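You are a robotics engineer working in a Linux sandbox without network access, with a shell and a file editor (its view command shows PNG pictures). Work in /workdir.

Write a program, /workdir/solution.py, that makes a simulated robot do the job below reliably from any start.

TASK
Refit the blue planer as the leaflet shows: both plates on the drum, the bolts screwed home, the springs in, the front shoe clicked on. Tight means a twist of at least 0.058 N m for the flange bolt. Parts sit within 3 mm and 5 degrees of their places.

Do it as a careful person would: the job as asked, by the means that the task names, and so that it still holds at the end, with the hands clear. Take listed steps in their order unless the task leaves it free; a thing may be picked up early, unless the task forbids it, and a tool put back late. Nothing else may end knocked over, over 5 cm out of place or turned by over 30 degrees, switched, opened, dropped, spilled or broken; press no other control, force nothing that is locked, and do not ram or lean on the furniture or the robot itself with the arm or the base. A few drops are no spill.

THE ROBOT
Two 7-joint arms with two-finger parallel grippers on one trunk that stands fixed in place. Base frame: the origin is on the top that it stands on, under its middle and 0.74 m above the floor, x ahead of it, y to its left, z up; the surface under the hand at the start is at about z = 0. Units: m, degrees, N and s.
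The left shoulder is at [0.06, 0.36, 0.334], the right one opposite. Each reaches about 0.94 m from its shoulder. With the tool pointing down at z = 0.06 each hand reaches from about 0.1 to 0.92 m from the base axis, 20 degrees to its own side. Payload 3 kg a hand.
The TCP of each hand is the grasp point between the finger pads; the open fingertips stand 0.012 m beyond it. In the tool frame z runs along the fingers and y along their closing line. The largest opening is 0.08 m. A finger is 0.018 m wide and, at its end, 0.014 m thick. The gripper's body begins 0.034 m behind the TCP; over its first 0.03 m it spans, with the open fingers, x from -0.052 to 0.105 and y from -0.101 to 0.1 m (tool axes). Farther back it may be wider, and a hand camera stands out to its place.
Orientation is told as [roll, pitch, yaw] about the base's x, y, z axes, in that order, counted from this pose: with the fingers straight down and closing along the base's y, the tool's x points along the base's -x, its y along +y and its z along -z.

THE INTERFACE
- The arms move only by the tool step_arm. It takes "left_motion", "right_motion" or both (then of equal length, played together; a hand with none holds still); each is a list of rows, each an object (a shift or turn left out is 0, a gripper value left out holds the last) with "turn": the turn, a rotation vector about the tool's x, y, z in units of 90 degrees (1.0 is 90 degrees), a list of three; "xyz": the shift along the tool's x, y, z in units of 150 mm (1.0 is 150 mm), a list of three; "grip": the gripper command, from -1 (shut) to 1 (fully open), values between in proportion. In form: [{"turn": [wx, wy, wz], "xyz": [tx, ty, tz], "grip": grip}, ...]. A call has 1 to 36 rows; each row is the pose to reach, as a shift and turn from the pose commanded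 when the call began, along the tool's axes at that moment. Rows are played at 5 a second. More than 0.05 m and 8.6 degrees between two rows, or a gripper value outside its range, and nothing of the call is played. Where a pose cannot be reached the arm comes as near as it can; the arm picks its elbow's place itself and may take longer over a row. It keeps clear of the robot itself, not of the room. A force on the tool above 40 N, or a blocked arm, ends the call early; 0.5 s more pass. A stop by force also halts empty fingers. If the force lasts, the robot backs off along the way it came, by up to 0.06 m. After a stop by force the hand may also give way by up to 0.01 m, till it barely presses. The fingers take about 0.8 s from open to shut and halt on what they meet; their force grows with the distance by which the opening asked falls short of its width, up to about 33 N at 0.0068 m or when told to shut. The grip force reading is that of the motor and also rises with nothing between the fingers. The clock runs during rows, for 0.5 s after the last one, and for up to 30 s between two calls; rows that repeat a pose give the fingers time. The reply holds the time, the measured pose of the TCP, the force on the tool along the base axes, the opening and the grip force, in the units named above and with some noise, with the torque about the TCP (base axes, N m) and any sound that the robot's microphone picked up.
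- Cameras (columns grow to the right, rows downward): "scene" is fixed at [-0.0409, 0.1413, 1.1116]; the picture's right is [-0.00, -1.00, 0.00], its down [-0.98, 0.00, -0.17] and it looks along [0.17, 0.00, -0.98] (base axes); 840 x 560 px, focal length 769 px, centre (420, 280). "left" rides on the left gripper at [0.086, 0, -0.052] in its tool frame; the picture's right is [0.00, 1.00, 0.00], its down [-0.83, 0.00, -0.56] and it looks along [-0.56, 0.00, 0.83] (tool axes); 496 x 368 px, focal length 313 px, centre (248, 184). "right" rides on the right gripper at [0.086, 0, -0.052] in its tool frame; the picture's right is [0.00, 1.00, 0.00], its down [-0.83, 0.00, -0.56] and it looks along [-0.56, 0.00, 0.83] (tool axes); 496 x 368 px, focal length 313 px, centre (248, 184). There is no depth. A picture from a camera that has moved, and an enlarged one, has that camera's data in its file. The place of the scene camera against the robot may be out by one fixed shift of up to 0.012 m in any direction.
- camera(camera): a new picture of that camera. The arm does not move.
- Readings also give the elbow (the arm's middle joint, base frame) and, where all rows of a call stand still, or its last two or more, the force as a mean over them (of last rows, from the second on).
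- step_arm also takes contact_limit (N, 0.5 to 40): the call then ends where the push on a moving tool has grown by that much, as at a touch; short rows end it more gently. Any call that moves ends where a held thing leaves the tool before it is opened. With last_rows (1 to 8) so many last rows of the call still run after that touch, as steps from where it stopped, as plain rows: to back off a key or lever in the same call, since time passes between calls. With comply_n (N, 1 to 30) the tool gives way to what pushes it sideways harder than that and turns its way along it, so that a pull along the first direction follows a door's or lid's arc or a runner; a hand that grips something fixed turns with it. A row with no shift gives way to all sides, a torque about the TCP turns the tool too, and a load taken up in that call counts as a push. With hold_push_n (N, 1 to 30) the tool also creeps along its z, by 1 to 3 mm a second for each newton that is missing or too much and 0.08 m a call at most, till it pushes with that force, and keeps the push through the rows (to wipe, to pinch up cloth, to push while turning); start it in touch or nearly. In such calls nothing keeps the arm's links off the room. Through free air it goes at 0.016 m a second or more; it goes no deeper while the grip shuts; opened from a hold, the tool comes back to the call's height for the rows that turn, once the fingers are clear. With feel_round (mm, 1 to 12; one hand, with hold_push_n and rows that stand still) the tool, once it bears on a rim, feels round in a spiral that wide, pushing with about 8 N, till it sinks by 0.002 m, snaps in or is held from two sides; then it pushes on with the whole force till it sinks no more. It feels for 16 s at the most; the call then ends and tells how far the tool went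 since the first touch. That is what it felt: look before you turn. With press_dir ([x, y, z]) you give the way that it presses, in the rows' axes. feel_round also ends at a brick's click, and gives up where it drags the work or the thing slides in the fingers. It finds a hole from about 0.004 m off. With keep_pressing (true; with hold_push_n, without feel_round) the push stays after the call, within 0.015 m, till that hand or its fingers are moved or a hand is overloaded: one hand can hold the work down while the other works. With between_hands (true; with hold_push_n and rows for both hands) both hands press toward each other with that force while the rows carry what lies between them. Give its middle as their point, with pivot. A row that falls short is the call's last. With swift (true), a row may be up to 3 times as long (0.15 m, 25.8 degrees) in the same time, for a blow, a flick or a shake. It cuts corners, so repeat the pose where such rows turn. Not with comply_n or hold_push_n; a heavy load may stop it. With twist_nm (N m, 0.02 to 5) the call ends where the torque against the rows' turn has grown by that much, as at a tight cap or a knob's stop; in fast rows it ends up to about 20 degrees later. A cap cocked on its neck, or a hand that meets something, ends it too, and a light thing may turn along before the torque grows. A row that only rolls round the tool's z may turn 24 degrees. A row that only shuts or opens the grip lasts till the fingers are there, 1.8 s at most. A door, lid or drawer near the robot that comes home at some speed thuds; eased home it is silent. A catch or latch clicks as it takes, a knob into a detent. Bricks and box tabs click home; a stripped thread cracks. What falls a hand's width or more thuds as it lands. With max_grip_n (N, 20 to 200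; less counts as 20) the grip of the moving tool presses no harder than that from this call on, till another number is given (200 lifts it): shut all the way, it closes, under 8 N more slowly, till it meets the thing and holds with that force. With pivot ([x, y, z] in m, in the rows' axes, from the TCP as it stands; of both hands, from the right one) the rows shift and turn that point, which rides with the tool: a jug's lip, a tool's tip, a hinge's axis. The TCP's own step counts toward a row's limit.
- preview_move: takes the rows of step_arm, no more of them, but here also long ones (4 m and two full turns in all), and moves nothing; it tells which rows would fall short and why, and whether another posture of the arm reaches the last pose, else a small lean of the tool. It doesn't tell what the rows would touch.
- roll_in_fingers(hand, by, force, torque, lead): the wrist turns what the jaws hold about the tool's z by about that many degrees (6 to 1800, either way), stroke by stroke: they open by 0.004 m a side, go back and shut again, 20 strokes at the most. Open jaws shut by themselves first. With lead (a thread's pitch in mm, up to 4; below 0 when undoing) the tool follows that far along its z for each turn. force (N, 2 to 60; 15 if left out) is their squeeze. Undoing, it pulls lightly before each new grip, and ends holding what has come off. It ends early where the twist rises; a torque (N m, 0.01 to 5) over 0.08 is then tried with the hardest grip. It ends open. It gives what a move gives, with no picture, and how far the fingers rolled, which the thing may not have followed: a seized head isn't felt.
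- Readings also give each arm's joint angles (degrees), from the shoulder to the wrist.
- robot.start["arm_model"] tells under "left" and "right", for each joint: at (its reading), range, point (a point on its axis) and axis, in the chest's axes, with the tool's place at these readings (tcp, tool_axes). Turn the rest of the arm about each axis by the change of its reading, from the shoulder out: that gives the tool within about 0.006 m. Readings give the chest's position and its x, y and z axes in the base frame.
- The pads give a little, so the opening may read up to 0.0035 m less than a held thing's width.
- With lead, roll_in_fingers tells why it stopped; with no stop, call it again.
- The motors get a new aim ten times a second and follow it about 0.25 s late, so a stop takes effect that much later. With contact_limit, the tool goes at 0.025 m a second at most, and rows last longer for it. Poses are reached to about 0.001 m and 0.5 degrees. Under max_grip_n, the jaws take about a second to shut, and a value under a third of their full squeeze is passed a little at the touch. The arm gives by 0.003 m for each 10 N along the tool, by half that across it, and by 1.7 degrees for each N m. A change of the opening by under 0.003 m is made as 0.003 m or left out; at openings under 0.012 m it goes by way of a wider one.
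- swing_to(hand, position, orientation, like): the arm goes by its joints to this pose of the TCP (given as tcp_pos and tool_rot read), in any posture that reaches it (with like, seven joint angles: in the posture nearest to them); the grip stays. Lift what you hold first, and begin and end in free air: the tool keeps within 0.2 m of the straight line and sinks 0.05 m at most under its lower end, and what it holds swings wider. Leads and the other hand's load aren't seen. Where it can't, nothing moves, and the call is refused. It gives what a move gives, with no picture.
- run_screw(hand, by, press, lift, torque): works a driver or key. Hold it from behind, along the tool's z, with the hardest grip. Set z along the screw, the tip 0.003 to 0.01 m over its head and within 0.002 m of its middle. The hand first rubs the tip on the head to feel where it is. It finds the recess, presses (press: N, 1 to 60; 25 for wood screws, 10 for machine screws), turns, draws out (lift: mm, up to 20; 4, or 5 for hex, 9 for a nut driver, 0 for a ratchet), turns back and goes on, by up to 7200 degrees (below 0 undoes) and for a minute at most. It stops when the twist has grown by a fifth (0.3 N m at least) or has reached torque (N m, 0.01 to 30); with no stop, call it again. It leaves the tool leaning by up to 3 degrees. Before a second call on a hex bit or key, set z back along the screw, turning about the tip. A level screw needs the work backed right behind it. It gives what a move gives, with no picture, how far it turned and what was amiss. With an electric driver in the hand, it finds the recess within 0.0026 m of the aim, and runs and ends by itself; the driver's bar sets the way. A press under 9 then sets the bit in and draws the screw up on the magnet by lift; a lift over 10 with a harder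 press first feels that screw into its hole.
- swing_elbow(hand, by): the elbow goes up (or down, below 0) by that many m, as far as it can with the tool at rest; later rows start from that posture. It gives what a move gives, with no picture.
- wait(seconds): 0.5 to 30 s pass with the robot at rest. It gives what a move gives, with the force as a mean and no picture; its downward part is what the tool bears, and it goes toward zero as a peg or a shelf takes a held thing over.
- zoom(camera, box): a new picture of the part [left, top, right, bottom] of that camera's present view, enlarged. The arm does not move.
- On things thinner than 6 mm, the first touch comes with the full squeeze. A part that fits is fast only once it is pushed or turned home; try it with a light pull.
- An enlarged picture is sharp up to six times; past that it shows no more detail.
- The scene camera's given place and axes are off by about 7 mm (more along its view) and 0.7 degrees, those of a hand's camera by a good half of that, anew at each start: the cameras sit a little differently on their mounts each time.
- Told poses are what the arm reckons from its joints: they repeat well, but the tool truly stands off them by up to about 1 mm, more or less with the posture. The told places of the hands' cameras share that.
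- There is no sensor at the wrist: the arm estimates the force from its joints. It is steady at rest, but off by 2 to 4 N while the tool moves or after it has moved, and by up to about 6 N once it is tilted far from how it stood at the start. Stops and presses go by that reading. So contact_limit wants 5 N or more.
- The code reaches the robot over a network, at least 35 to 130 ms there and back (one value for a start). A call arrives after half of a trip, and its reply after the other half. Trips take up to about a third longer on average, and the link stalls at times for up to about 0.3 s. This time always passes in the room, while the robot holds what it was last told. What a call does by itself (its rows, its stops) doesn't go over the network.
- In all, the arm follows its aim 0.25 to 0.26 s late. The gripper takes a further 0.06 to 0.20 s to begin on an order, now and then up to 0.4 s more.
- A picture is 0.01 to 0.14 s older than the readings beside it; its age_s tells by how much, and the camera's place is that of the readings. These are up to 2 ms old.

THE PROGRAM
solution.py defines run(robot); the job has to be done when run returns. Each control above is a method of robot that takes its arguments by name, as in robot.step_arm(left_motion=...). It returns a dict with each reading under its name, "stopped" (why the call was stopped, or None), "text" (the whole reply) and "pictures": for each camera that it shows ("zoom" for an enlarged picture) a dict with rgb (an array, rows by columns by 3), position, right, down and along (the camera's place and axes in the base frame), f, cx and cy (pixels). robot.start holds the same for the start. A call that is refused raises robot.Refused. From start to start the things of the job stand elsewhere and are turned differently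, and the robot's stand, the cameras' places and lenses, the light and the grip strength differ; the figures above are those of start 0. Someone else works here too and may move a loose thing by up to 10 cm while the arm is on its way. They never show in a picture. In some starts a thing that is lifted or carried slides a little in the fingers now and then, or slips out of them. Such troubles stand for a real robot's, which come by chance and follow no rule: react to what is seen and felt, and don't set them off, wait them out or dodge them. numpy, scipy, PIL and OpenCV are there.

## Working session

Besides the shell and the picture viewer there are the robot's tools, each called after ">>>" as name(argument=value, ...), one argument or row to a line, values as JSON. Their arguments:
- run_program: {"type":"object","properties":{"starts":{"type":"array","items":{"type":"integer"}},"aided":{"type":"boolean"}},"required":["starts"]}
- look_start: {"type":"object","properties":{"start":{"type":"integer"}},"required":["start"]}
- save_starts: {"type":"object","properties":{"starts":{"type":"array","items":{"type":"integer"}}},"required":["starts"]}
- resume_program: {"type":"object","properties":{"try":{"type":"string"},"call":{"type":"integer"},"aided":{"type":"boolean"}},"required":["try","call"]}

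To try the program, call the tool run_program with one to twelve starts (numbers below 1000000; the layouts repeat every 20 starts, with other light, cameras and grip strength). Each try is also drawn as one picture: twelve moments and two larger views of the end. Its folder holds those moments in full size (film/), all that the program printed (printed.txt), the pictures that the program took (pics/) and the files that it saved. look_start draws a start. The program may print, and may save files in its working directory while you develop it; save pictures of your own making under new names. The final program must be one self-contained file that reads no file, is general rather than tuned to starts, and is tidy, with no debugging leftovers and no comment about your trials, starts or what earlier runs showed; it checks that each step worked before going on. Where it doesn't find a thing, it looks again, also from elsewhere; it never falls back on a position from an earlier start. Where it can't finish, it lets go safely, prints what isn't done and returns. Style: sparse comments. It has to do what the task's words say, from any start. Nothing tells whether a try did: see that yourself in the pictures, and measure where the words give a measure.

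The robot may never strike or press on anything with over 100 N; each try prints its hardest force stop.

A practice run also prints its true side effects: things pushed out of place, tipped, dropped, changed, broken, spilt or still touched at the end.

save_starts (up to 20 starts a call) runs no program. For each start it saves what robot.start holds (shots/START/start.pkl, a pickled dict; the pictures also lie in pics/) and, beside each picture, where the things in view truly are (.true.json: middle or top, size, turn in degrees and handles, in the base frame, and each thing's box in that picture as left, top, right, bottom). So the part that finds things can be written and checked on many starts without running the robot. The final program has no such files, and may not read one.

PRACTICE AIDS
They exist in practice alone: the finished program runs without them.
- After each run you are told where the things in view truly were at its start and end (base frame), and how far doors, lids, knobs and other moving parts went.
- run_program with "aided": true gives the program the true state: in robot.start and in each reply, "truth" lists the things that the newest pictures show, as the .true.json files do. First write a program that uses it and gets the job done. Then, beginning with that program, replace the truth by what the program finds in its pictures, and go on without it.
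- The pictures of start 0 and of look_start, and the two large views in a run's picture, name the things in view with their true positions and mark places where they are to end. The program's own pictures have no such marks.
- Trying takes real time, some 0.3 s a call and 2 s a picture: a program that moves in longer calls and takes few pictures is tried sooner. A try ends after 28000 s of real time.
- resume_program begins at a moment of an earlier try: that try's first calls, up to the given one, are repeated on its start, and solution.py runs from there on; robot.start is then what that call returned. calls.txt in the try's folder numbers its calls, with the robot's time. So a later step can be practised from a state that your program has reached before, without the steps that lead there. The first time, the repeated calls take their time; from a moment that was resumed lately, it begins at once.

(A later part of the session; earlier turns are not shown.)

```bash
cd /workdir && cat src/01* src/02* src/03*
```

```text
"""Refit the planer: two plates, three bolts, two springs and the front shoe.

Lengths are in mm, angles in degrees, poses are 4x4 matrices. The planer's frame has its origin
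at the drum's middle hole, x along the row of holes and y toward the rear sole.
"""
import math
from contextlib import suppress
from itertools import islice, product

import cv2
import numpy as np
from scipy.optimize import least_squares
from scipy.spatial import ConvexHull
from scipy.spatial.transform import Rotation

UP = np.array([0.0, 0.0, 1.0])


class Trouble(Exception):
    """A step did not work."""


class NoWay(Trouble):
    """The arm cannot get to a pose."""


# ---------------------------------------------------------------- poses

def twist(v):
    T = np.eye(4)
    T[:3, :3] = cv2.Rodrigues(np.radians(np.asarray(v[3:6], float)))[0]
    T[:3, 3] = v[:3]
    return T


def untwist(T):
    return np.r_[T[:3, 3], Rotation.from_matrix(T[:3, :3]).as_rotvec(degrees=True)]


def at(x=0.0, y=0.0, z=0.0):
    return twist([x, y, z, 0, 0, 0])


def rx(a):
    return twist([0, 0, 0, a, 0, 0])


def ry(a):
    return twist([0, 0, 0, 0, a, 0])


def rz(a):
    return twist([0, 0, 0, 0, 0, a])


def pose(axes, metres):
    T = at(*np.array(metres) * 1000)
    T[:3, :3] = Rotation.from_matrix(np.array(axes).T).as_matrix()
    return T


def inv(T):
    out = np.eye(4)
    out[:3, :3] = T[:3, :3].T
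    out[:3, 3] = -T[:3, :3].T @ T[:3, 3]
    return out


def carry(T, points):
    return np.asarray(points, float) @ T[:3, :3].T + T[:3, 3]


def unit(v):
    return v / (np.linalg.norm(v, axis=-1, keepdims=True) + 1e-12)


def angle(a, b):
    return math.degrees(math.acos(np.clip(unit(a) @ unit(b), -1, 1)))


def heading(v):
    return math.degrees(math.atan2(v[1], v[0]))


def gap(A, B):
    v = untwist(inv(A) @ B)
    return np.linalg.norm(v[:3]), np.linalg.norm(v[3:])


def aligned(T, axis, direction):
    """T turned about its own origin by the least that lays one of its axes along a direction."""
    normal = np.cross(T[:3, axis], direction)
    out = twist(np.r_[0, 0, 0, unit(normal) * angle(T[:3, axis], direction)]) @ T
    out[:3, 3] = T[:3, 3]
    return out


def polyline(start, vias, length, turn):
    """Poses from the start through the vias, in steps of at most this length and turn."""
    path = []
    for A, B in zip([start, *vias], vias):
        v = untwist(inv(A) @ B)
        count = math.ceil(max(np.linalg.norm(v[:3]) / length, np.linalg.norm(v[3:]) / turn, 1e-6))
        path += [A @ twist(v * (i + 1) / count) for i in range(count)]
    return path


def raised(T, height):
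    return at(z=max(0.0, height - T[2, 3])) @ T


DOWN = ry(180)


# ---------------------------------------------------------------- shapes

def box(xs, ys, zs):
    return np.array(list(product(xs, ys, zs)), float)


def span(reach, step):
    return np.arange(-(reach // step), reach // step + 1) * step


def lathe(profile, x=0.0, y=0.0, sides=24):
    a = np.arange(sides) * 2 * np.pi / sides
    return np.vstack([np.c_[x + r * np.cos(a), y + r * np.sin(a), np.full(sides, z)] for r, z in profile])


def skin(solids, step):
    """Points about a step apart on the faces of convex solids."""
    points = list(solids)
    for solid in solids:
        for a, b, c in solid[ConvexHull(solid).simplices]:
            count = math.ceil(2 * max(map(np.linalg.norm, (a - b, b - c, c - a))) / step)
            u, v = np.indices((count + 1, count + 1)).reshape(2, -1, 1) / count
            points.append((a + u * (b - a) + v * (c - a))[(u + v).ravel() < 1.001])
    points = np.vstack(points)
    return points[np.unique((points / step).round(), axis=0, return_index=True)[1]]


class Shape:
    """Convex solids, with rings and lines on their faces; hidden solids only block the view.

    With a wire's radius, the lines are bright wires that run inside the hidden solids.
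    """

    def __init__(self, solids, rings=(), hidden=(), lines=(), step=1.5, wire=0.0):
        planes, rows, self.wire = [], [], wire
        for k, solid in enumerate([*solids, *hidden]):
            hull = ConvexHull(solid)
            planes.append(np.unique(hull.equations.round(5), axis=0))
            for i, j in product(range(len(hull.simplices) * (k < len(solids))), range(3)):
                n, m = hull.equations[i, :3], hull.equations[hull.neighbors[i, j], :3]
                if hull.neighbors[i, j] > i and n @ m < 0.9999:
                    rows += self.samples(*solid[np.delete(hull.simplices[i], j)], n, m, step)
        for a, b, *normals in lines:
            rows += self.samples(np.array(a, float), np.array(b, float), normals[0], normals[-1], step)
        for x, y, z, r, side in rings:
            for a in np.linspace(0, 2 * np.pi, max(20, int(12 * r / step)), endpoint=False):
                c, s = math.cos(a), math.sin(a)
                rows.append([x + r * c, y + r * s, z, -s, c, 0, 0, 0, side, 0, 0, side])
        self.points, self.tangents, self.n, self.m = np.split(np.array(rows).reshape(-1, 12), 4, axis=1)
        self.corners = np.vstack([*solids, *hidden] or [self.points])
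        self.planes = np.vstack(planes or [(0, 0, 0, 1)]).astype(np.float32)
        self.firsts = np.cumsum([0] + [len(p) for p in planes[:-1]])
        bend = (self.n * self.m).sum(1)
        self.sharp = (bend < 0.82) | (bend > 0.9999)

    @staticmethod
    def samples(a, b, n, m, step):
        count = max(1, round(np.linalg.norm(b - a) / step))
        return [np.r_[a + (b - a) * (i + 0.5) / count, unit(b - a), n, m] for i in range(count)]

    def heights(self, points):
        return self.planes[:, :3] @ points.T.astype(np.float32) + self.planes[:, 3:]

    def distance(self, points):
        return np.maximum.reduceat(self.heights(points), self.firsts).min(0)

    def hides(self, points, eye, grow=-0.15):
        height = self.heights(points)
        rate = self.heights(eye[None]) - height
        t = (grow - height) / np.where(np.abs(rate) < 1e-6, 1e-6, rate)
        enter = np.maximum.reduceat(np.where(rate <= -1e-6, t, 0), self.firsts)
        leave = np.minimum.reduceat(np.where(rate > -1e-6, t, 1), self.firsts)
        return (enter.clip(0) < leave.clip(None, 1)).any(0)

    def outline(self, T, blockers=()):
        """Visible edge points of the shape at T; T and the blockers' poses are in the camera's frame."""
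        eye = inv(T)[:3, 3]
        front = ((eye - self.points) * self.n).sum(1) > 0
        other = ((eye - self.points) * self.m).sum(1) > 0
        seen = np.flatnonzero((front != other) | (front & self.sharp))
        seen = seen[~self.hides(self.points[seen] + 1.3 * self.wire * unit(eye - self.points[seen]), eye)]
        for shape, B, grow in blockers:
            seen = seen[~shape.hides(carry(inv(B) @ T, self.points[seen]), inv(B)[:3, 3], grow)]
        return seen


# ---------------------------------------------------------------- what the things look like

BENCH = -152.0
HOLES = (-27.0, 0.0, 27.0)
POCKETS = ((-22.0, -56.0), (22.0, -56.0))
FRONT, SOLE = -4.7, 13.3

PLANER = Shape(
    [box((-38.9, 38.9), (-84.8, -28.0), (-16, FRONT)), box((-12.2, 12.2), (-27.8, -21.7), (-12, -3.1)),
     box((-40.5, 40.5), (25.9, 191.7), (5.7, SOLE))],
    [(x, 0, 0, 2.65, 1) for x in HOLES] + [(x, y, FRONT, 7.9, 1) for x, y in POCKETS]
    + [(x, y, SOLE, 6.0, 1) for x in (-22.5, 22.5) for y in (46.1, 161.3)],
    [box((-40, 40), (-20, 20), (-30, 0)), box((-50, -41), (-27, 130), (-60, 4)),
     box((41, 50), (-27, 40), (-60, 4))], step=2.5)


def finger_solids(side):
    tip = [(s * x, y, z) for x, z in ((8.8, -5.85), (8.8, 7), (7.4, 10.5), (3.8, 12))
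           for y in (0, 14.4) for s in (-1, 1)]
    stem = np.vstack([box((-9, 9), (8, 16), (-5.85,)), box((-11, 11), (4, 27), (-24, -36))])
    return [np.array(solid) * [1, side, 1] for solid in (tip, stem)]


PAD_LINES = np.array([((8.8, 0.5, -5.85), (8.8, 8.5, -5.85)), ((-8.8, 0.5, -5.85), (-8.8, 7, -5.85)),
                      ((8.8, 9.5, -4.5), (8.8, 9.5, 6.5)), ((8.8, 14.45, -4.5), (8.8, 14.4, 6.5)),
                      ((7.5, 1, 10.32), (7.5, 12, 10.32)), ((8, 0, -5.85), (3, 0, -5.85)),
                      ((-8, 0, -5.85), (-3, 0, -5.85))])
FINGERS = {s: Shape([], hidden=finger_solids(s)) for s in (-1, 1)}
PADS = {s: Shape([], lines=[(a, b, (1, 0, 0)) for a, b in PAD_LINES * [1, s, 1]], step=0.5) for s in (-1, 1)}
MOUNT = at(86.4, 0, -52.1) @ ry(-34.25) @ rz(90)


# What stands round the drum: x from, to, y from, to, and the top.
FIXTURES = np.array([
    (-3000, 3000, -3000, 3000, BENCH),
    (-164, -100, 95, 277, -146), (-158.5, -106, 114, 156, -128.2), (-165, -101, 182, 194, -132),
    (-165, -101, 234, 246, -132), (-168.5, -97, -133, 3.6, -146), (-166.4, -99, -108.8, -68.8, -119.5),
    (-166, -99, -44.7, -16.6, -142.5), (-84, 84, -101, 225, -133.5), (-57, 57, -73, -39, -23),
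    (-38.9, 38.9, -84.8, -28, FRONT), (-41, 41, -28, -20, -3.1), (-41, 41, -20, 26, 0),
    (-40.5, 40.5, 25.9, 191.7, SOLE), (-66.5, -50, -22.5, 116, -3), (-51, -41, -31, 131, 4),
    (41, 51, -23, 42, 4), (41, 75, 42, 125, 4),
    (-25, 25, 190, 228, -10)])
STATION = Shape([], hidden=[box(b[:2], b[2:4], (b[4] - 30, b[4])) for b in FIXTURES[1:]])


class Kind:
    """A sort of part. Its origin is the middle of its top; it is gripped across y, depth mm deep."""

    def __init__(self, name, shape, symmetry, height, width, depth, grain, least, rests, tray):
        self.name, self.shape, self.symmetry, self.height, self.width = name, shape, symmetry, height, width
        self.depth, self.grain, self.least, self.tray = depth, grain, least, np.array([-133, tray, -140])
        self.middle, self.round = np.array([0, 0, -height / 2]), symmetry < 90
        self.radius = np.linalg.norm(shape.corners, axis=1).max()
        self.rests = [R @ at(*-self.middle) for R in rests]


def turned(R, stop, step):
    return [rz(a) @ R for a in np.arange(0, stop, step)]


def plate(name, width, height):
    holes = [(x, 0, 3.46) for x in HOLES] + [(x, 7, 2.25) for x in (-13.5, 13.5)]
    shape = Shape([box((-39.55, 39.55), (-width / 2, width / 2), (-height, 0))], [(x, y, 0, r, 1) for x, y, r in holes])
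    return Kind(name, shape, 360, height, width, height + 2, 2.5, 0.7, turned(np.eye(4), 360, 5), 185)


def bolt():
    recess = lathe([(3.4, 0)], sides=6)
    shape = Shape([lathe([(5.03, 0), (5.82, -0.62), (5.82, -5.8)], sides=6), lathe([(7, -6.15), (7, -7.03)], sides=20),
                   lathe([(2.95, -7.03), (2.95, -17.6)], sides=16)],
                  lines=[(a, b, UP) for a, b in zip(recess, np.roll(recess, 1, 0))], step=0.7)
    rests = turned(np.eye(4), 60, 10) + turned(ry(180), 60, 15) + turned(ry(102), 360, 12) + turned(ry(70), 360, 12)
    return Kind('bolt', shape, 60, 17.6, 10, 4.7, 1.3, 0.52, rests, 185)


def spring():
    a = np.radians(np.arange(61) * 30)
    wire = np.c_[6.1 * np.cos(a), -6.1 * np.sin(a), -0.9 - 3.04 * a / 2 / np.pi]
    rods = [np.vstack([carry(aligned(at(*p), 2, b - a), lathe([(0.9, 0)], sides=6)) for p in (a, b)])
            for a, b in zip(wire, wire[1:])]
    shape = Shape([], hidden=rods, lines=[(a, b, UP, -UP) for a, b in zip(wire, wire[1:])], step=1.1, wire=0.9)
    rests = turned(np.eye(4), 360, 60) + turned(ry(90), 180, 9)
    return Kind('spring', shape, 15, 17, 14, 7, 1.0, 0.36, rests, -55)


def shoe():
    shape = Shape([box((-40.45, 40.45), (-29, 29), (-8.3, 0))]
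                  + [lathe([(4, -8.3), (4, -29.3), (1.8, -33)], x, sides=12) for x in (-22, 22)],
                  lines=[((x, -29, 0), (x, 29, 0), UP) for x in (-2.2, 2.2)], step=2)
    rests = turned(np.eye(4), 180, 7.5) + turned(rx(46), 360, 7.5) + turned(rx(180), 180, 7.5)
    return Kind('front shoe', shape, 180, 33, 58, 6, 4.0, 0.5, rests, -55)


SETTING, CLAMP = plate('setting plate', 24.1, 2.3), plate('clamp plate', 27.1, 3.5)
PLATES = SETTING, CLAMP
BOLT, SPRING, SHOE = bolt(), spring(), shoe()
STACK = SETTING.height + CLAMP.height
BOLT_HOME, BOLT_TRAVEL = STACK + 7.03, 4.9
SEATS = ([(SETTING, at(z=SETTING.height)), (CLAMP, at(z=STACK))] + [(BOLT, at(x, 0, BOLT_HOME)) for x in (-27, 27, 0)]
         + [(SPRING, at(x, y, 3.5)) for x, y in POCKETS] + [(SHOE, at(0, -56, 13.5))])


class Thing:
    """A part at a pose; one that is only thought of names the real one."""

    def __init__(self, kind, pose, views=(), real=None):
        self.kind, self.pose, self.views, self.real, self.seated = kind, pose, list(views), real or self, False

    @property
    def middle(self):
        return carry(self.pose, self.kind.middle)

    @property
    def corners(self):
        return carry(self.pose, self.kind.shape.corners)

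    @property
    def tilt(self):
        return angle(self.pose[:3, 2], UP)

    @property
    def lying(self):
        return self.kind.round and self.tilt > 40
# ---------------------------------------------------------------- model fitting

class View:
    """A hand camera's picture, with the camera's told pose and the opening at that moment."""

    def __init__(self, picture, hand, told, opening):
        self.rgb, self.hand, self.told, self.opening = picture['rgb'], hand, told, opening
        self.f = float(picture['f'])
        self.centre = np.array([picture['cx'], picture['cy']], float) - 0.5
        self.size = np.array(self.rgb.shape[1::-1])
        self.tone = np.log(self.rgb.astype(np.float32) + 20)
        self.tensors, self.fields, self.ridges = {}, {}, {}

    @property
    def tool(self):
        return self.told @ inv(self.hand.told_mount)

    @property
    def camera(self):
        return self.tool @ self.hand.mount

    def project(self, points):
        return self.centre + self.f * points[..., :2] / points[..., 2:].clip(1)

    def pixels(self, points):
        return self.project(carry(inv(self.camera), points))

    def inside(self, uv, margin=3):
        return ((uv > margin) & (uv < self.size - 1 - margin)).all(-1)

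    def on_level(self, uv, z):
        ray = self.camera[:3, :3] @ np.r_[(uv - self.centre) / self.f, 1]
        return self.camera[:3, 3] + ray * (z - self.camera[2, 3]) / ray[2]

    def measure(self, blur):
        soft = cv2.GaussianBlur(self.tone, (0, 0), blur)
        gx, gy = (cv2.Sobel(soft, cv2.CV_32F, i, 1 - i, scale=blur / 4) for i in (1, 0))
        return np.dstack([(gx * gx).sum(2), (gx * gy).sum(2), (gy * gy).sum(2)])

    def tensor(self, blur):
        if blur not in self.tensors:
            self.tensors[blur] = self.measure(blur)
        return self.tensors[blur]

    def field(self, blur):
        """Edge directions as doubled angles, of length near 1 on a clear edge."""
        if blur not in self.fields:
            J = self.tensor(blur)
            F = (J[..., 0] - J[..., 2]) + 2j * J[..., 1]
            F = F / (np.abs(F) + 0.08 ** 2)
            F[[0, -1]] = F[:, [0, -1]] = 0
            self.fields[blur] = F.astype(np.complex64)
        return self.fields[blur]

    def suited(self, shape, point):
        """The view in which this shape shows best when it is at that point."""
        if not shape.wire:
            return self
        blur = round(0.45 * shape.wire * self.f / carry(inv(self.camera), point)[2] * 2) / 2
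        if blur not in self.ridges:
            self.ridges[blur] = Ridges(self, max(blur, 0.8))
        return self.ridges[blur]

    def sample(self, image, uv):
        u, v = np.moveaxis((uv + 0.5).clip(0, self.size - 1).astype(int), -1, 0)
        return image[v, u]

    def agreement(self, shape, T, shifts, blockers, grain, most=120):
        """How well the outline lies on edges, to within grain mm, for each shift of T in the camera's frame."""
        seen, _, normal, depth = self.edges(shape, T, blockers, framed=False)
        if len(seen) < 6:
            return np.zeros(len(shifts))
        pick = np.linspace(0, len(seen) - 1, min(most, len(seen))).astype(int)
        blur = 0.9 * 1.5 ** max(0, round(math.log(0.5 * grain * self.f / np.median(depth) / 0.9, 1.5)))
        uv = self.project((carry(T, shape.points[seen[pick]]) + shifts[:, None]).astype(np.float32))
        wanted = (normal[pick, 0] - 1j * normal[pick, 1]) ** 2
        return (self.sample(self.field(blur), uv) @ wanted).real / len(pick)

    def slide(self, shape, T, blockers, reach):
        """The shift across the line of sight, of up to reach mm, that best lays the outline on edges."""
        steps = np.linspace(-reach, reach, 25)
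        shifts = box(steps, steps, (0,))
        return shifts[self.agreement(shape, T, shifts, blockers, reach / 12, 240).argmax()]

    def fingers(self, grow=0.6):
        T = inv(self.hand.mount)
        return [(FINGERS[s], T @ at(y=s * self.opening / 2), grow) for s in (-1, 1)]

    def strength(self, uv, normal, offsets, blur):
        """How strongly the picture changes across, and not along, each edge at these offsets."""
        grid = (uv[:, None] + offsets[None, :, None] * normal[:, None]).astype(np.float32)
        J = cv2.remap(self.tensor(blur), grid[..., 0], grid[..., 1], cv2.INTER_LINEAR)
        c, s = normal[:, :1], normal[:, 1:]
        across = c * c * J[..., 0] + 2 * c * s * J[..., 1] + s * s * J[..., 2]
        return np.sqrt((across - 2.5 * (J[..., 0] + J[..., 2] - across)).clip(0))

    def edges(self, shape, T, blockers, framed=True):
        seen = shape.outline(T, blockers)
        points = carry(T, shape.points[seen])
        uv = self.project(points)
        along = self.project(points + 0.1 * shape.tangents[seen] @ T[:3, :3].T) - uv
        keep = (self.inside(uv) | (not framed)) & (points[:, 2] > 20)
        keep &= np.linalg.norm(along, axis=1) > 0.025 * self.f / points[:, 2].clip(1)
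        return seen[keep], uv[keep], unit(along[keep])[:, ::-1] * [1, -1], points[keep, 2]

    def match(self, shape, T, blockers, within):
        """For each visible model point the likeliest edge within so many mm."""
        seen, uv, normal, depth = self.edges(shape, T, blockers)
        if len(seen) < 6:
            return None
        reach = max(2.0, within * self.f / np.median(depth))
        step = max(0.5, reach / 24)
        offsets = np.arange(-math.ceil(reach / step) - 1, math.ceil(reach / step) + 2) * step
        g = self.strength(uv, normal, offsets, 0.9 if reach < 12 else 1.6)
        mid = g[:, 1:-1]
        worth = mid ** 2 / (mid ** 2 + 0.08 ** 2) * (mid >= g[:, :-2]) * (mid > g[:, 2:])
        best = (worth * np.exp(-1.2 * (offsets[1:-1] / reach) ** 2)).argmax(1)
        row = np.arange(len(best))
        a, b, c = g[row, best], g[row, best + 1], g[row, best + 2]
        shift = offsets[best + 1] + step * (0.5 * (a - c) / np.minimum(a - 2 * b + c, -1e-9)).clip(-1, 1)
        return shape.points[seen], uv + shift[:, None] * normal, normal, worth[row, best], reach

    def support(self, shape, T, blockers=(), slack=1.2):
        """The share of the visible outline that lies on an edge."""
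        seen, uv, normal, _ = self.edges(shape, T, blockers)
        if len(seen) < 6:
            return 0.0
        g = self.strength(uv, normal, np.linspace(-slack, slack, 5), 0.9).max(1)
        return float((g ** 2 / (g ** 2 + 0.08 ** 2)).sum() / max(len(seen), 0.4 * len(shape.outline(T))))


class Ridges(View):
    """The same picture, with thin bright lines in the place of edges."""

    def __init__(self, view, blur):
        vars(self).update(vars(view), tensors={}, fields={})
        soft = cv2.GaussianBlur(view.tone.mean(2), (0, 0), blur)
        xx, xy, yy = (-cv2.Sobel(soft, cv2.CV_32F, i, 2 - i, scale=blur ** 2 / 4) for i in (2, 1, 0))
        spread = np.hypot(xx - yy, 2 * xy) + 1e-9
        power = (xx + yy + spread).clip(0) ** 2 / spread / 12
        self.lines = np.dstack([spread + xx - yy, 2 * xy, spread - xx + yy]) * power[..., None]

    def measure(self, blur):
        return cv2.GaussianBlur(self.lines, (0, 0), blur)


def refine(terms, sigma, stages, x=None):
    """Fit parameters to edges. A term is (view, shape, parameters -> pose in the camera, blockers)."""
    sigma = np.asarray(sigma, float)
    x = np.zeros(len(sigma)) if x is None else np.array(x, float)
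    for within in stages:
        found = [(view, place, view.match(shape, place(x), blockers, within))
                 for view, shape, place, blockers in terms]
        found = [f for f in found if f[2] is not None]

        def misses(x):
            return [((view.project(carry(place(x), m[0])) - m[1]) * m[2]).sum(1) for view, place, m in found]

        for _ in range(3 if found else 0):
            now = misses(x)
            weight = np.concatenate([m[3] / (1 + (r / max(0.6, m[4] / 5)) ** 2) / max(1.0, m[4] / 4) ** 2
                                     * min(1.0, 120 / len(r)) for r, (_, _, m) in zip(now, found)])
            now = np.concatenate(now)
            J = np.array([np.concatenate(misses(x + d)) - now for d in np.eye(len(x)) * 1e-3]).T * 1e3
            x -= np.linalg.solve(J.T @ (J * weight[:, None]) + np.diag(sigma ** -2.0),
                                 J.T @ (weight * now) + x / sigma ** 2)
    return x


def blockers_in(view, others):
    return view.fingers() + [(shape, inv(view.camera) @ T, grow) for shape, T, grow in others]


def fit(shape, T, views, sigma, stages, others=(), slide=0.0):
    """The pose near T whose edges agree best with the views, and how well they do; the first view counts most."""
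    terms, x, middle = [], np.zeros(4 + 2 * len(views)), carry(T, shape.corners.mean(0))
    for k, view in enumerate(views):
        view, seen = view.suited(shape, middle), inv(view.camera) @ T
        blockers = blockers_in(view, others)
        shift = view.slide(shape, seen, blockers, slide) if slide else np.zeros(3)
        if k:
            x[4 + 2 * k:6 + 2 * k] = shift[:2] - view.camera[:3, :2].T @ T[:3, :3] @ x[:3]
        else:
            x[:3] = seen[:3, :3].T @ shift

        def place(x, k=k, seen=seen):
            return at(*x[4 + 2 * k:6 + 2 * k] if k else ()) @ seen @ twist(x)
        terms.append((view, shape, place, blockers))
    x = refine(terms, list(sigma) + [0.15] * (2 * len(views) - 2), stages, x)
    return T @ twist(x), float(np.mean([v.support(shape, place(x), b) for v, _, place, b in terms]))


def polish(kind, T, views, others):
    """A part's pose from a guess that is good to about its grain, and the fit as a share of a passable one."""
    g = kind.grain
    T, worth = fit(kind.shape, T, views, [g, g, g, 2, 2, 3], (0.7 * g, 0.4 * g, 0.25 * g), others, g)
    T, worth = fit(kind.shape, T, views, [g, g, g, 2, 2, 3], (0.25 * g, 0.15 * g), others, 0.7 * g)
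    return T, worth / kind.least


def best_of(kind, views, poses, shifts, others):
    """The best pose of a part among these poses, each tried at these shifts."""
    suited, found = [view.suited(kind.shape, poses[0][:3, 3]) for view in views], []
    for T in poses:
        worth = sum(v.agreement(kind.shape, inv(v.camera) @ T, shifts @ v.camera[:3, :3], v.fingers(), kind.grain, 90)
                    for v in suited)
        found.append((worth.max(), at(*shifts[worth.argmax()]) @ T))
    found.sort(key=lambda f: -f[0])
    return max((polish(kind, T, views, others) for _, T in found[:5]), key=lambda f: f[1])


def cover(view, points, grow):
    """A mask of the points' hull, grown by so many mm."""
    mask = np.zeros(view.rgb.shape[:2], np.uint8)
    hull = cv2.convexHull(view.pixels(points).clip(-9000, 9000).astype(np.int32))
    cv2.fillConvexPoly(mask, hull, 1)
    cv2.polylines(mask, [hull], True, 1, 1 + round(2 * grow * view.f / (view.camera[2, 3] - points[:, 2].mean())))
    return mask > 0


def unlike_wood(view):
    """Where a picture of the bench is greyer or yellower than its wood."""
    free = ~np.any([cover(view, box(b[:2], b[2:4], (-100, b[4])), 4) for b in FIXTURES if b[4] > -100], axis=0)
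    soft = np.log(cv2.GaussianBlur(view.rgb.astype(np.float32), (0, 0), 1.2) + 3)
    warmth = soft[..., 0] - soft[..., 2]
    warmth -= np.median(warmth[free]) if free.any() else 0
    level = cv2.medianBlur((100 + 1000 * warmth.clip(-0.06, 0.08)).astype(np.uint8), 51) / 1000 - 0.1
    return free & ((warmth < level - 0.1) | (warmth > 0.32))


def patches(view, mask):
    """Middle, length and outline of each patch that is large enough for a part, the largest first."""
    found = []
    for outline in cv2.findContours(mask.astype(np.uint8), cv2.RETR_EXTERNAL, cv2.CHAIN_APPROX_SIMPLE)[0]:
        outline = cv2.convexHull(outline)[:, 0]
        points = np.array([view.on_level(uv, -135)[:2] for uv in outline], np.float32)
        middle, sides, _ = cv2.minAreaRect(points)
        if max(sides) > 10.5 and min(sides) > 6:
            found.append((np.r_[middle, -135], max(sides), outline))
    return sorted(found, key=lambda f: -f[1])
```

```bash
cd /workdir && cat src/04* src/05* src/06* src/07*
```

```text
# ---------------------------------------------------------------- arm model

class Linkage:
    """Kinematics of one arm, and balls that enclose its links; base is the base frame's pose."""

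    def __init__(self, start, side):
        model = start['arm_model'][side]
        chest = pose(start['chest axes'], start['chest position'])
        self.side, self.base = 1 if side == 'left' else -1, np.eye(4)
        self.zero, self.range = np.array(model['at'], float), np.array(model['range'], float)
        self.points = carry(chest, np.array(model['point']) * 1000)
        self.axes = unit(np.array(model['axis']) @ chest[:3, :3].T)
        self.tool = chest @ pose(model['tool_axes'], model['tcp'])

    def frames(self, q):
        T, points, axes = self.base, np.empty((7, 3)), np.empty((7, 3))
        for i, (point, axis, turn) in enumerate(zip(self.points, self.axes, q - self.zero)):
            points[i], axes[i] = T[:3, :3] @ point + T[:3, 3], T[:3, :3] @ axis
            step = np.eye(4)
            step[:3, :3] = cv2.Rodrigues(axis * math.radians(turn))[0]
            step[:3, 3] = point - step[:3, :3] @ point
            T = T @ step
        return points, axes, T @ self.tool

    def solve(self, goal, q, rounds=40):
        """Joint angles near q that reach the goal, or None."""
        q = np.array(q, float)
        for _ in range(rounds):
            points, axes, T = self.frames(q)
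            error = np.r_[(goal[:3, 3] - T[:3, 3]) / 400, cv2.Rodrigues(goal[:3, :3] @ T[:3, :3].T)[0].ravel()]
            size = np.linalg.norm(error)
            if size < 2e-3:
                return q
            J = np.vstack([np.cross(axes, T[:3, 3] - points).T / 400, axes.T])
            q += np.degrees(J.T @ np.linalg.solve(J @ J.T + 1e-3 * np.eye(6), error * min(1, 0.4 / size)))
            q = q.clip(self.range[:, 0], self.range[:, 1])
        return None

    def postures(self, goal):
        """Postures with the elbow up or swung a little that reach the goal."""
        wrist = carry(inv(self.base) @ goal, [0, 0, -207]) - self.points[1]
        for swing in (0, 25, -25, 55, -55):
            q = np.array([-self.side * heading(wrist) - swing, 10, swing, 125, 0, 50, 0])
            _, axes, T = self.frames(q)
            roll = untwist(inv(T) @ aligned(goal, 2, T[:3, 2]))[5] * (axes[6] @ T[:3, 2])
            middle = self.range[6].mean()
            q[6] = np.clip((roll - middle + 180) % 360 - 180 + middle, *self.range[6])
            q = self.solve(goal, q)
            if q is not None:
                yield q

    def slack(self, q):
        """The way left to the nearest joint limit; the elbow's bend is the same in every posture and needs less."""
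        return (np.minimum(q - self.range[:, 0], self.range[:, 1] - q) + [0, 0, 0, 7, 0, 0, 0]).min()

    def balls(self, q):
        """Rows of x, y, z, radius for the column with the upper arm, the forearm with the wrist, and the hand."""
        p, a, T = self.frames(q)
        foot = self.base @ at(*self.points[1, :2])
        upper, fore, z = unit(p[2] - p[1]), a[4] * -self.side, T[:3, 2]
        column = [(carry(foot, [x, 0, h]), r) for x, h, r in ((0, 20, 78), (-70, 40, 92), (0, 100, 66), (0, 170, 60))]
        column += [(foot[:3, 3] + 245 * UP - 40 * a[1], 62), (p[1] + 68 * a[1], 64), (p[1] - 68 * a[1], 64),
                   (p[1] + 80 * upper + 40 * a[1], 62), (p[1] + 160 * upper, 60), (p[1] + 230 * upper, 60)]
        arm = [(p[3] + 50 * a[3], 62), (p[3] - 50 * a[3], 62)]
        arm += [(p[4] - t * fore - s * a[5], r) for t, s, r in (
            (320, 0, 62), (260, 0, 60), (200, 10, 58), (145, 55, 48), (95, 78, 44), (45, 84, 46), (0, 82, 52),
            (0, 40, 52), (0, 0, 52))]
        arm += [(p[6] - t * z, 49) for t in (145, 110, 75, 40)]
        arm += [(p[6] - 22 * z + 55 * unit(T[:3, 0] + self.side * T[:3, 1]), 30)]
        hand = [(carry(T, [0, y, -68]), 36) for y in (-72, -36, 0, 36, 72)]
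        hand += [(carry(T, [90, 0, z]), 21) for z in (-56, -74)] + [(carry(T, [-32, 0, -62]), 28), (T[:3, 3], 25)]
        return [np.array([np.r_[c, r] for c, r in rows]) for rows in (column, arm, hand)]


# ---------------------------------------------------------------- one arm and its camera

class Hand:
    """Poses are in the base frame at first, and in the planer's frame once that is found."""

    def __init__(self, robot, side):
        self.robot, self.side = robot, side
        self.linkage = Linkage(robot.start, side)
        picture = robot.start['pictures'][side]
        self.f, self.frame = picture['f'], np.array(picture['rgb'].shape[1::-1], float)
        self.mount, self.told_mount, self.offsets, self.calibrated = MOUNT, MOUNT, [], False
        self.bias = np.zeros(3)
        self.read(robot.start)
        self.aim = self.tool

    def rebase(self, planer):
        self.linkage.base, self.tool, self.aim = (inv(planer) @ T for T in (self.linkage.base, self.tool, self.aim))

    def read(self, reply):
        side, told = self.side, np.eye(4)
        told[:3, :3] = Rotation.from_euler('xyz', reply[side + '_tool_rot'], degrees=True).as_matrix()
        told[:3, 3] = np.array(reply[side + '_tcp_pos']) * 1000
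        self.tool = at(*-self.bias) @ self.linkage.base @ told @ DOWN
        self.q = np.array(reply[side + '_joint angles'], float)
        self.opening, self.squeeze = reply[side + '_opening'] * 1000, reply[side + '_grip_force']
        self.force = np.array(reply[side + '_ft_force'], float)
        self.stopped, self.text = reply['stopped'], reply['text']

    def rows(self, path, opening=None):
        grip = {} if opening is None else {'grip': float(np.clip(opening / 40 - 1, -1, 1))}
        steps = [untwist(inv(self.aim) @ T) for T in path]
        return {self.side + '_motion': [{'xyz': (v[:3] / 150).tolist(), 'turn': (v[3:] / 90).tolist(), **grip}
                                        for v in steps]}

    def play(self, path, opening=None, **options):
        """Run through the poses; True unless the call was stopped."""
        for i in range(0, len(path), 36):
            part = path[i:i + 36]
            self.read(self.robot.step_arm(**self.rows(part, opening), **options))
            self.aim = self.tool if self.stopped or 'hold_push_n' in options else part[-1]
            if self.stopped:
                return False
        return True

    def reaches(self, vias):
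        return self.side + ' hand would fall short' not in self.robot.preview_move(**self.rows(vias))

    def has_posture(self, goal):
        reply = self.robot.preview_move(**self.rows([goal]))
        return self.side + ' hand would fall short' not in reply or 'another posture' in reply['text']

    def move(self, *vias, speed=150, opening=None):
        """Straight through free air, made good once if the arm ends off the goal."""
        goal = vias[-1]
        for _ in range(2):
            if not self.play(polyline(self.aim, vias, speed / 5, 7.5) + [goal], opening):
                raise Trouble(f'the {self.side} arm was stopped: {self.stopped}')
            length, turn = gap(self.tool, goal)
            if length < 1.5 and turn < 0.8:
                return
            self.aim, vias = self.tool, [goal]
        if length > 4 or turn > 2:
            raise Trouble(f'the {self.side} arm fell short')

    def feel(self, goal, limit=6, speed=12):
        """Slowly toward the goal; True if something was touched on the way."""
        return not self.play(polyline(self.aim, [goal], speed / 5, 3) + [goal], contact_limit=limit)

    def feel_round(self, reach):
        """Press down lightly and feel round for a hole."""
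        self.play([self.aim] * 2, hold_push_n=5, feel_round=reach, press_dir=(-self.aim[2, :3]).tolist())

    def wipe(self, shift):
        """Move across while pressing down lightly."""
        self.play(polyline(self.aim, [at(*shift) @ self.aim], 2, 3), hold_push_n=6, press_dir=(-self.aim[2, :3]).tolist())

    def grip(self, opening):
        self.play([self.aim] * 2, opening)

    def roll(self, by, torque):
        """One stroke on a screw's head; True if the torque was reached."""
        self.read(self.robot.roll_in_fingers(hand=self.side, by=by, force=15, torque=torque, lead=1))
        self.aim = self.tool
        return 'torque asked' in (self.stopped or '')

    def swing(self, q):
        goal = self.linkage.frames(q)[2]
        told = inv(self.linkage.base) @ goal @ DOWN
        turn = Rotation.from_matrix(told[:3, :3]).as_euler('xyz', degrees=True)
        self.read(self.robot.swing_to(hand=self.side, position=(told[:3, 3] / 1000).tolist(),
                                      orientation=turn.tolist(), like=q.tolist()))
        self.aim = self.tool
        if self.stopped:
            raise Trouble(f'the {self.side} arm was stopped: {self.stopped}')

    def look(self, points=None, margin=0.0):
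        """A picture, enlarged to the given points and a margin round them."""
        if points is None:
            picture = self.robot.camera(camera=self.side)['pictures'][self.side]
        else:
            seen = carry(inv(self.tool @ self.mount), np.atleast_2d(points))
            depth = seen[:, 2:].clip(30)
            uv = self.frame / 2 + self.f * seen[:, :2] / depth
            low, high = (uv - margin * self.f / depth).min(0), (uv + margin * self.f / depth).max(0)
            half = self.frame / 2 * np.clip(((high - low) / self.frame).max(), 1 / 6, 1)
            middle = np.clip((low + high) / 2, half, self.frame - half)
            window = np.r_[middle - half, middle + half].round().astype(int).tolist()
            picture = self.robot.zoom(camera=self.side, box=window)['pictures']['zoom']
        told = self.linkage.base @ pose([picture[k] for k in ('right', 'down', 'along')], picture['position'])
        if not self.calibrated:
            self.offsets.append((inv(self.tool @ MOUNT) @ told)[2, 3])
            self.told_mount = MOUNT @ at(z=np.mean(self.offsets))
        view = View(picture, self, told, self.opening)
        if self.calibrated:
            # A picture's pose is steadier than the tool's reading.
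            self.bias += 0.5 * (self.tool - view.tool)[:3, 3]
            self.aim = self.tool = view.tool
        return view


def facing(target, distance, yaw, pitch=34.25):
    """The tool's pose whose camera looks at the target; the default pitch looks straight down."""
    turn = rz(yaw) @ ry(pitch) @ DOWN @ MOUNT
    turn[:3, 3] = target - distance * turn[:3, 2]
    return turn @ inv(MOUNT)

# ---------------------------------------------------------------- finding the planer, setting the cameras right

def pad_terms(views, mount):
    return [(view, PADS[s], lambda x, s=s, view=view: inv(mount(x)) @ at(y=s * view.opening / 2), [])
            for view in views for s in (-1, 1)]


def mount_from_fingers(view):
    """The camera's place on the hand, from one whole picture of the open fingers."""
    steps = np.arange(-14, 14.1, 0.7)
    shifts = box(steps, steps, steps[::2])
    worth = sum(view.agreement(pad, place(None), shifts, [], 1.0) for _, pad, place, _ in pad_terms([view], lambda _: MOUNT))
    mount = MOUNT @ at(*-shifts[worth.argmax()])
    return mount @ at(*refine(pad_terms([view], lambda x: mount @ at(*x)), [2, 2, 2], (1.0, 0.6)))


def find_planer(view):
    """The planer's pose in a picture from above, and how well it fits."""
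    middle = view.on_level(view.centre, -BENCH)
    steps = np.arange(-330, 331, 7.0)
    spots = box(middle[0] + steps, middle[1] + steps, (-BENCH,))
    spots = spots[view.inside(view.pixels(spots))]
    C, found = inv(view.camera), []
    for yaw in range(0, 360, 5):
        worth = view.agreement(PLANER, C @ at(*middle) @ rz(yaw), (spots - middle) @ C[:3, :3].T, [], 7, 80)
        found.append((worth.max(), at(*spots[worth.argmax()]) @ rz(yaw)))
    found.sort(key=lambda f: -f[0])
    return max((fit(PLANER, T, [view], [5, 5, 5, 1e-3, 1e-3, 3], (7, 5, 3, 2)) for _, T in found[:6]), key=lambda f: f[1])


def calibrate(hand, planer, finger_views, planer_views):
    """Set the hand's camera mount; give the planer's pose as this arm reckons it, and the worst fit."""
    start, terms, seen = hand.mount, [], []
    for k, view in enumerate(planer_views):
        T = inv(view.camera) @ planer
        T = view.camera @ at(*view.slide(PLANER, T, view.fingers(), 9)) @ T
        seen.append(inv(view.camera) @ fit(PLANER, T, [view], [3, 3, 6, 1, 1, 1], (2.5, 1.5, 0.8))[0])

        def place(x, k=k, view=view):
            return inv(view.tool @ twist(x[12 + 6 * k:18 + 6 * k]) @ start @ twist(x[:6])) @ planer @ twist(x[6:12])
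        terms.append((view, PLANER, place, view.fingers()))
    sigma = np.array([1.5] * 3 + [0.5] * 3 + [10, 10, 10, 0.1, 0.1, 3] + ([0.25] * 3 + [0.08] * 3) * len(seen))
    pads = pad_terms(finger_views, lambda x: start @ twist(x[:6]))
    x = least_squares(lambda x: np.concatenate([2 * untwist(inv(t[2](x)) @ T) for t, T in zip(terms, seen)] + [
        x / sigma, 3 * (start @ twist(x[:6]) @ inv(start))[:3, 3]]), np.zeros(len(sigma))).x
    x = refine(terms + pads, sigma, (1.2, 0.8, 0.5, 0.5), x)
    hand.mount = start @ twist(x[:6])
    fingers = sorted(view.support(pad, place(x)) for view, pad, place, _ in pads)[-2:]
    return planer @ twist(x[6:12]), min(fingers + [view.support(PLANER, place(x), b) for view, _, place, b in terms])


# ---------------------------------------------------------------- moving about

# Left to the leaflets, the wall and the work at the next place.
KEEP_OUT = np.array([(100, 500, 30, 700, -50), (145, 500, 30, 700, 115), (145, 500, -900, -250, 115),
                     (320, 900, -900, 700, 500), (-190, 145, -900, -322, -85)])
# The mast between the arms and its foot, in the base frame.
MAST = np.array([(-0.16 * z, 0, z, 20) for z in range(110, 900, 30)], float)
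MAST_FOOT = np.array([(-130, 73, -27, 27, 106), (-54, 54, -54, 54, 55)], float)
BODY = skin([np.vstack([box((-17, 17), (-98, 98), (-34,)), box((-19, 19), (-101, 101), (-45,)),
                        box((-21, 21), (-100, 100), (-112,))]),
             box((-52, -20), (-17, 17), (-81, -43)), box((71, 107), (-14, 14), (-84, -46)),
             np.vstack([box((80,), (-5, 5), (-80, -68)), box((20,), (-5, 5), (-106, -94))])], 7)
TIPS = {side: skin(finger_solids(side), 2.5) for side in (-1, 1)}
HIGH, SWING_HEIGHT = 75, 200
PARKING = np.array([(0, -20, 0, 125, 0, 75, 0), (-70, -20, 0, 125, 0, 75, 0), (-155, 0, 0, 125, 0, 55, 0)], float)
WAYS = sorted(product(range(-150, 181, 30), (34.25, 17, 0, 50, -15)),
              key=lambda way: abs(way[1] - 34.25) + 0.15 * abs(way[0]) + 0.3 * abs(way[1]))


def outside(points, blocks):
    """By how much each point lies beside and above each block."""
    x, y, z = points.T[:3, :, None]
    return np.array([np.maximum(blocks[:, 0] - x, x - blocks[:, 1]), np.maximum(blocks[:, 2] - y, y - blocks[:, 3]),
                     z - blocks[:, 4]])


def apart(a, b):
    return (np.linalg.norm(a[:, None, :3] - b[:, :3], axis=2) - a[:, 3:] - b[:, 3]).min()


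def over(balls, blocks):
    return (np.linalg.norm(outside(balls, blocks).clip(0), axis=0) - balls[:, 3:]).min()


def room(tool, opening, things=()):
    """The hand's clearance, up to 10 mm; its body counts as 4 mm larger, a height under its fingers threefold."""
    fingers = np.vstack([TIPS[s] + [0, s * opening / 2, 0] for s in (-1, 1)])
    blocks, least = np.vstack([FIXTURES, KEEP_OUT]), 10.0
    for points, extra, weight in ((carry(tool, fingers), 0, 3), (carry(tool, BODY), 4, 1)):
        low, high = points.min(0) - 14, points.max(0) + 14
        near = blocks[(blocks[:, ::2][:, :2] < high[:2]).all(1) & (blocks[:, [1, 3, 4]] > low).all(1)]
        least = min(least, (outside(points, near) * [[[1]], [[1]], [[weight]]]).max(0).min(initial=99) - extra)
        for thing in things:
            local = carry(inv(thing.pose), points)
            local = local[np.linalg.norm(local, axis=1) < thing.kind.radius + 14]
            least = min(least, thing.kind.shape.distance(local).min(initial=99) - extra)
    return least


class Cell:
    """Both arms, of which one works while the other stands turned away."""

    def __init__(self, robot):
        self.robot, self.things = robot, []
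        self.hands = {side: Hand(robot, side) for side in ('left', 'right')}
        self.hand, self.parked = None, set()

    def fits(self, q, slack=5):
        linkage = self.hand.linkage
        if q is None or linkage.slack(q) < slack:
            return False
        column, arm, hand = linkage.balls(q)
        other = next(h for h in self.hands.values() if h is not self.hand)
        others = np.vstack(other.linkage.balls(other.q))
        others[:, :3] = carry(linkage.base @ inv(other.linkage.base), others[:, :3])
        moving = np.vstack([arm, hand])
        local = np.c_[carry(inv(linkage.base), moving[:, :3]), moving[:, 3]]
        return (over(arm, np.vstack([FIXTURES, KEEP_OUT])) > 5 and over(local, MAST_FOOT) > 5
                and apart(local, MAST) > -4 and apart(moving, others) > 24 and apart(moving[7:], column) > 30)

    def follow(self, q, start, vias):
        """The posture in which a straight move through the vias would end, or None."""
        for T in polyline(start, vias, 60, 20):
            q = self.hand.linkage.solve(T, q)
            if not self.fits(q):
                return None
        return q

    def postures(self, goal, then=()):
        """Postures high over the goal from which the arm gets down to it and on through further poses."""
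        for q in self.hand.linkage.postures(goal):
            if self.fits(q, 10) and self.follow(q, goal, then) is not None:
                q = self.follow(q, goal, [raised(goal, SWING_HEIGHT)])
                if q is not None:
                    yield q

    def can_reach(self, goal, then=()):
        return next(self.postures(goal, then), None) is not None

    def travel(self, goal, then=(), opening=None):
        """Up, across and down to the goal, in a posture that also serves for the poses to follow."""
        hand = self.hand
        for height in (HIGH, SWING_HEIGHT):
            vias = [raised(hand.aim, height), raised(goal, height), goal]
            free = all(room(T, 80) > 9 for T in polyline(vias[0], vias[1:2], 40, 15))
            if free and self.follow(hand.q, hand.aim, [*vias, *then]) is not None and hand.reaches([*vias, *then]):
                return hand.move(*vias, opening=opening)
        high = raised(goal, SWING_HEIGHT)
        if all(hand.has_posture(T) for T in (goal, high)):
            hand.move(raised(hand.aim, SWING_HEIGHT))
            for q, stops in product(islice(self.postures(goal, then), 2), ([], [PARKING[0]])):
                with suppress(self.robot.Refused):
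                    for stop in (*stops, q):
                        hand.swing(stop)
                    if hand.reaches([high, goal, *then]):
                        return hand.move(high, goal, opening=opening)
        raise NoWay(f'the {hand.side} arm finds no way there')

    def use(self, side):
        """Turn the other arm away and bring this one out."""
        for hand in sorted(self.hands.values(), key=lambda h: h.side == side):
            if hand.side != side and hand.side not in self.parked:
                if hand is self.hand:
                    hand.move(raised(hand.aim, SWING_HEIGHT))
                for q in PARKING:
                    hand.swing(q)
                self.parked.add(hand.side)
            elif hand.side == side and side in self.parked:
                for q in PARKING[1::-1]:
                    hand.swing(q)
                self.parked.remove(side)
        self.hand = self.hands[side]

    def view(self, target, margin, distance=180, unlike=(), ways=WAYS):
        """A picture of the target from the first yaw and pitch that is free and differs from earlier views."""
        for extra, (yaw, pitch) in product((0, 100), ways):
            goal = facing(target, distance + extra, yaw, pitch)
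            eye = (goal @ MOUNT)[:3, 3]
            if (all(angle(eye - target, v.camera[:3, 3] - target) > 27 for v in unlike)
                    and outside(np.linspace(target, eye, 30)[4:], FIXTURES).max(0).min() > 2
                    and room(goal, 80, self.things) > 9 and self.can_reach(goal)):
                with suppress(NoWay):
                    self.travel(goal)
                    return self.hand.look(target, margin)
        raise NoWay('there is no way to look there')

    def bring_out(self, side):
        """Make this arm the working one, with its camera set right against the planer."""
        self.use(side)
        hand = self.hand
        if hand.calibrated:
            return
        hand.grip(80)
        known = [h for h in self.hands.values() if h.calibrated]
        if known:
            hand.rebase(inv(known[0].linkage.base))
        else:
            hand.rebase(self.seek_planer())
        for attempt in range(3):
            self.travel(facing(np.array([-60, 60 * attempt, 0]), 380, 0))
            hand.mount = mount_from_fingers(hand.look())
            fingers = [hand.look(carry(hand.tool @ at(y=40 * s), PADS[s].points), 3) for s in (-1, 1)]
            aside = -80 * hand.linkage.side
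            views = [self.view(np.array([0, -15, 0]), 62, 180 + 20 * attempt, ways=ways) for ways in (
                [(0, 34), (aside, 34)], [(0, 0), (aside / 2, 0)], [(aside, 10), (-aside, 10)])]
            planer, worth = calibrate(hand, np.eye(4), fingers, views)
            if worth > 0.4:
                hand.rebase(planer)
                hand.calibrated = True
                return
        raise Trouble(f'the {side} camera could not be set right')

    def seek_planer(self):
        hand = self.hand
        for x, y in ((300, 30), (380, -120), (380, 180), (520, 30)):
            q = next(hand.linkage.postures(facing(np.array([x, y, 0]), 550, 0)), None)
            if q is not None:
                hand.swing(q)
                view = hand.look()
                hand.mount = mount_from_fingers(view)
                planer, worth = find_planer(view)
                if worth > 0.45:
                    return planer
        raise Trouble('the planer was not found')
```

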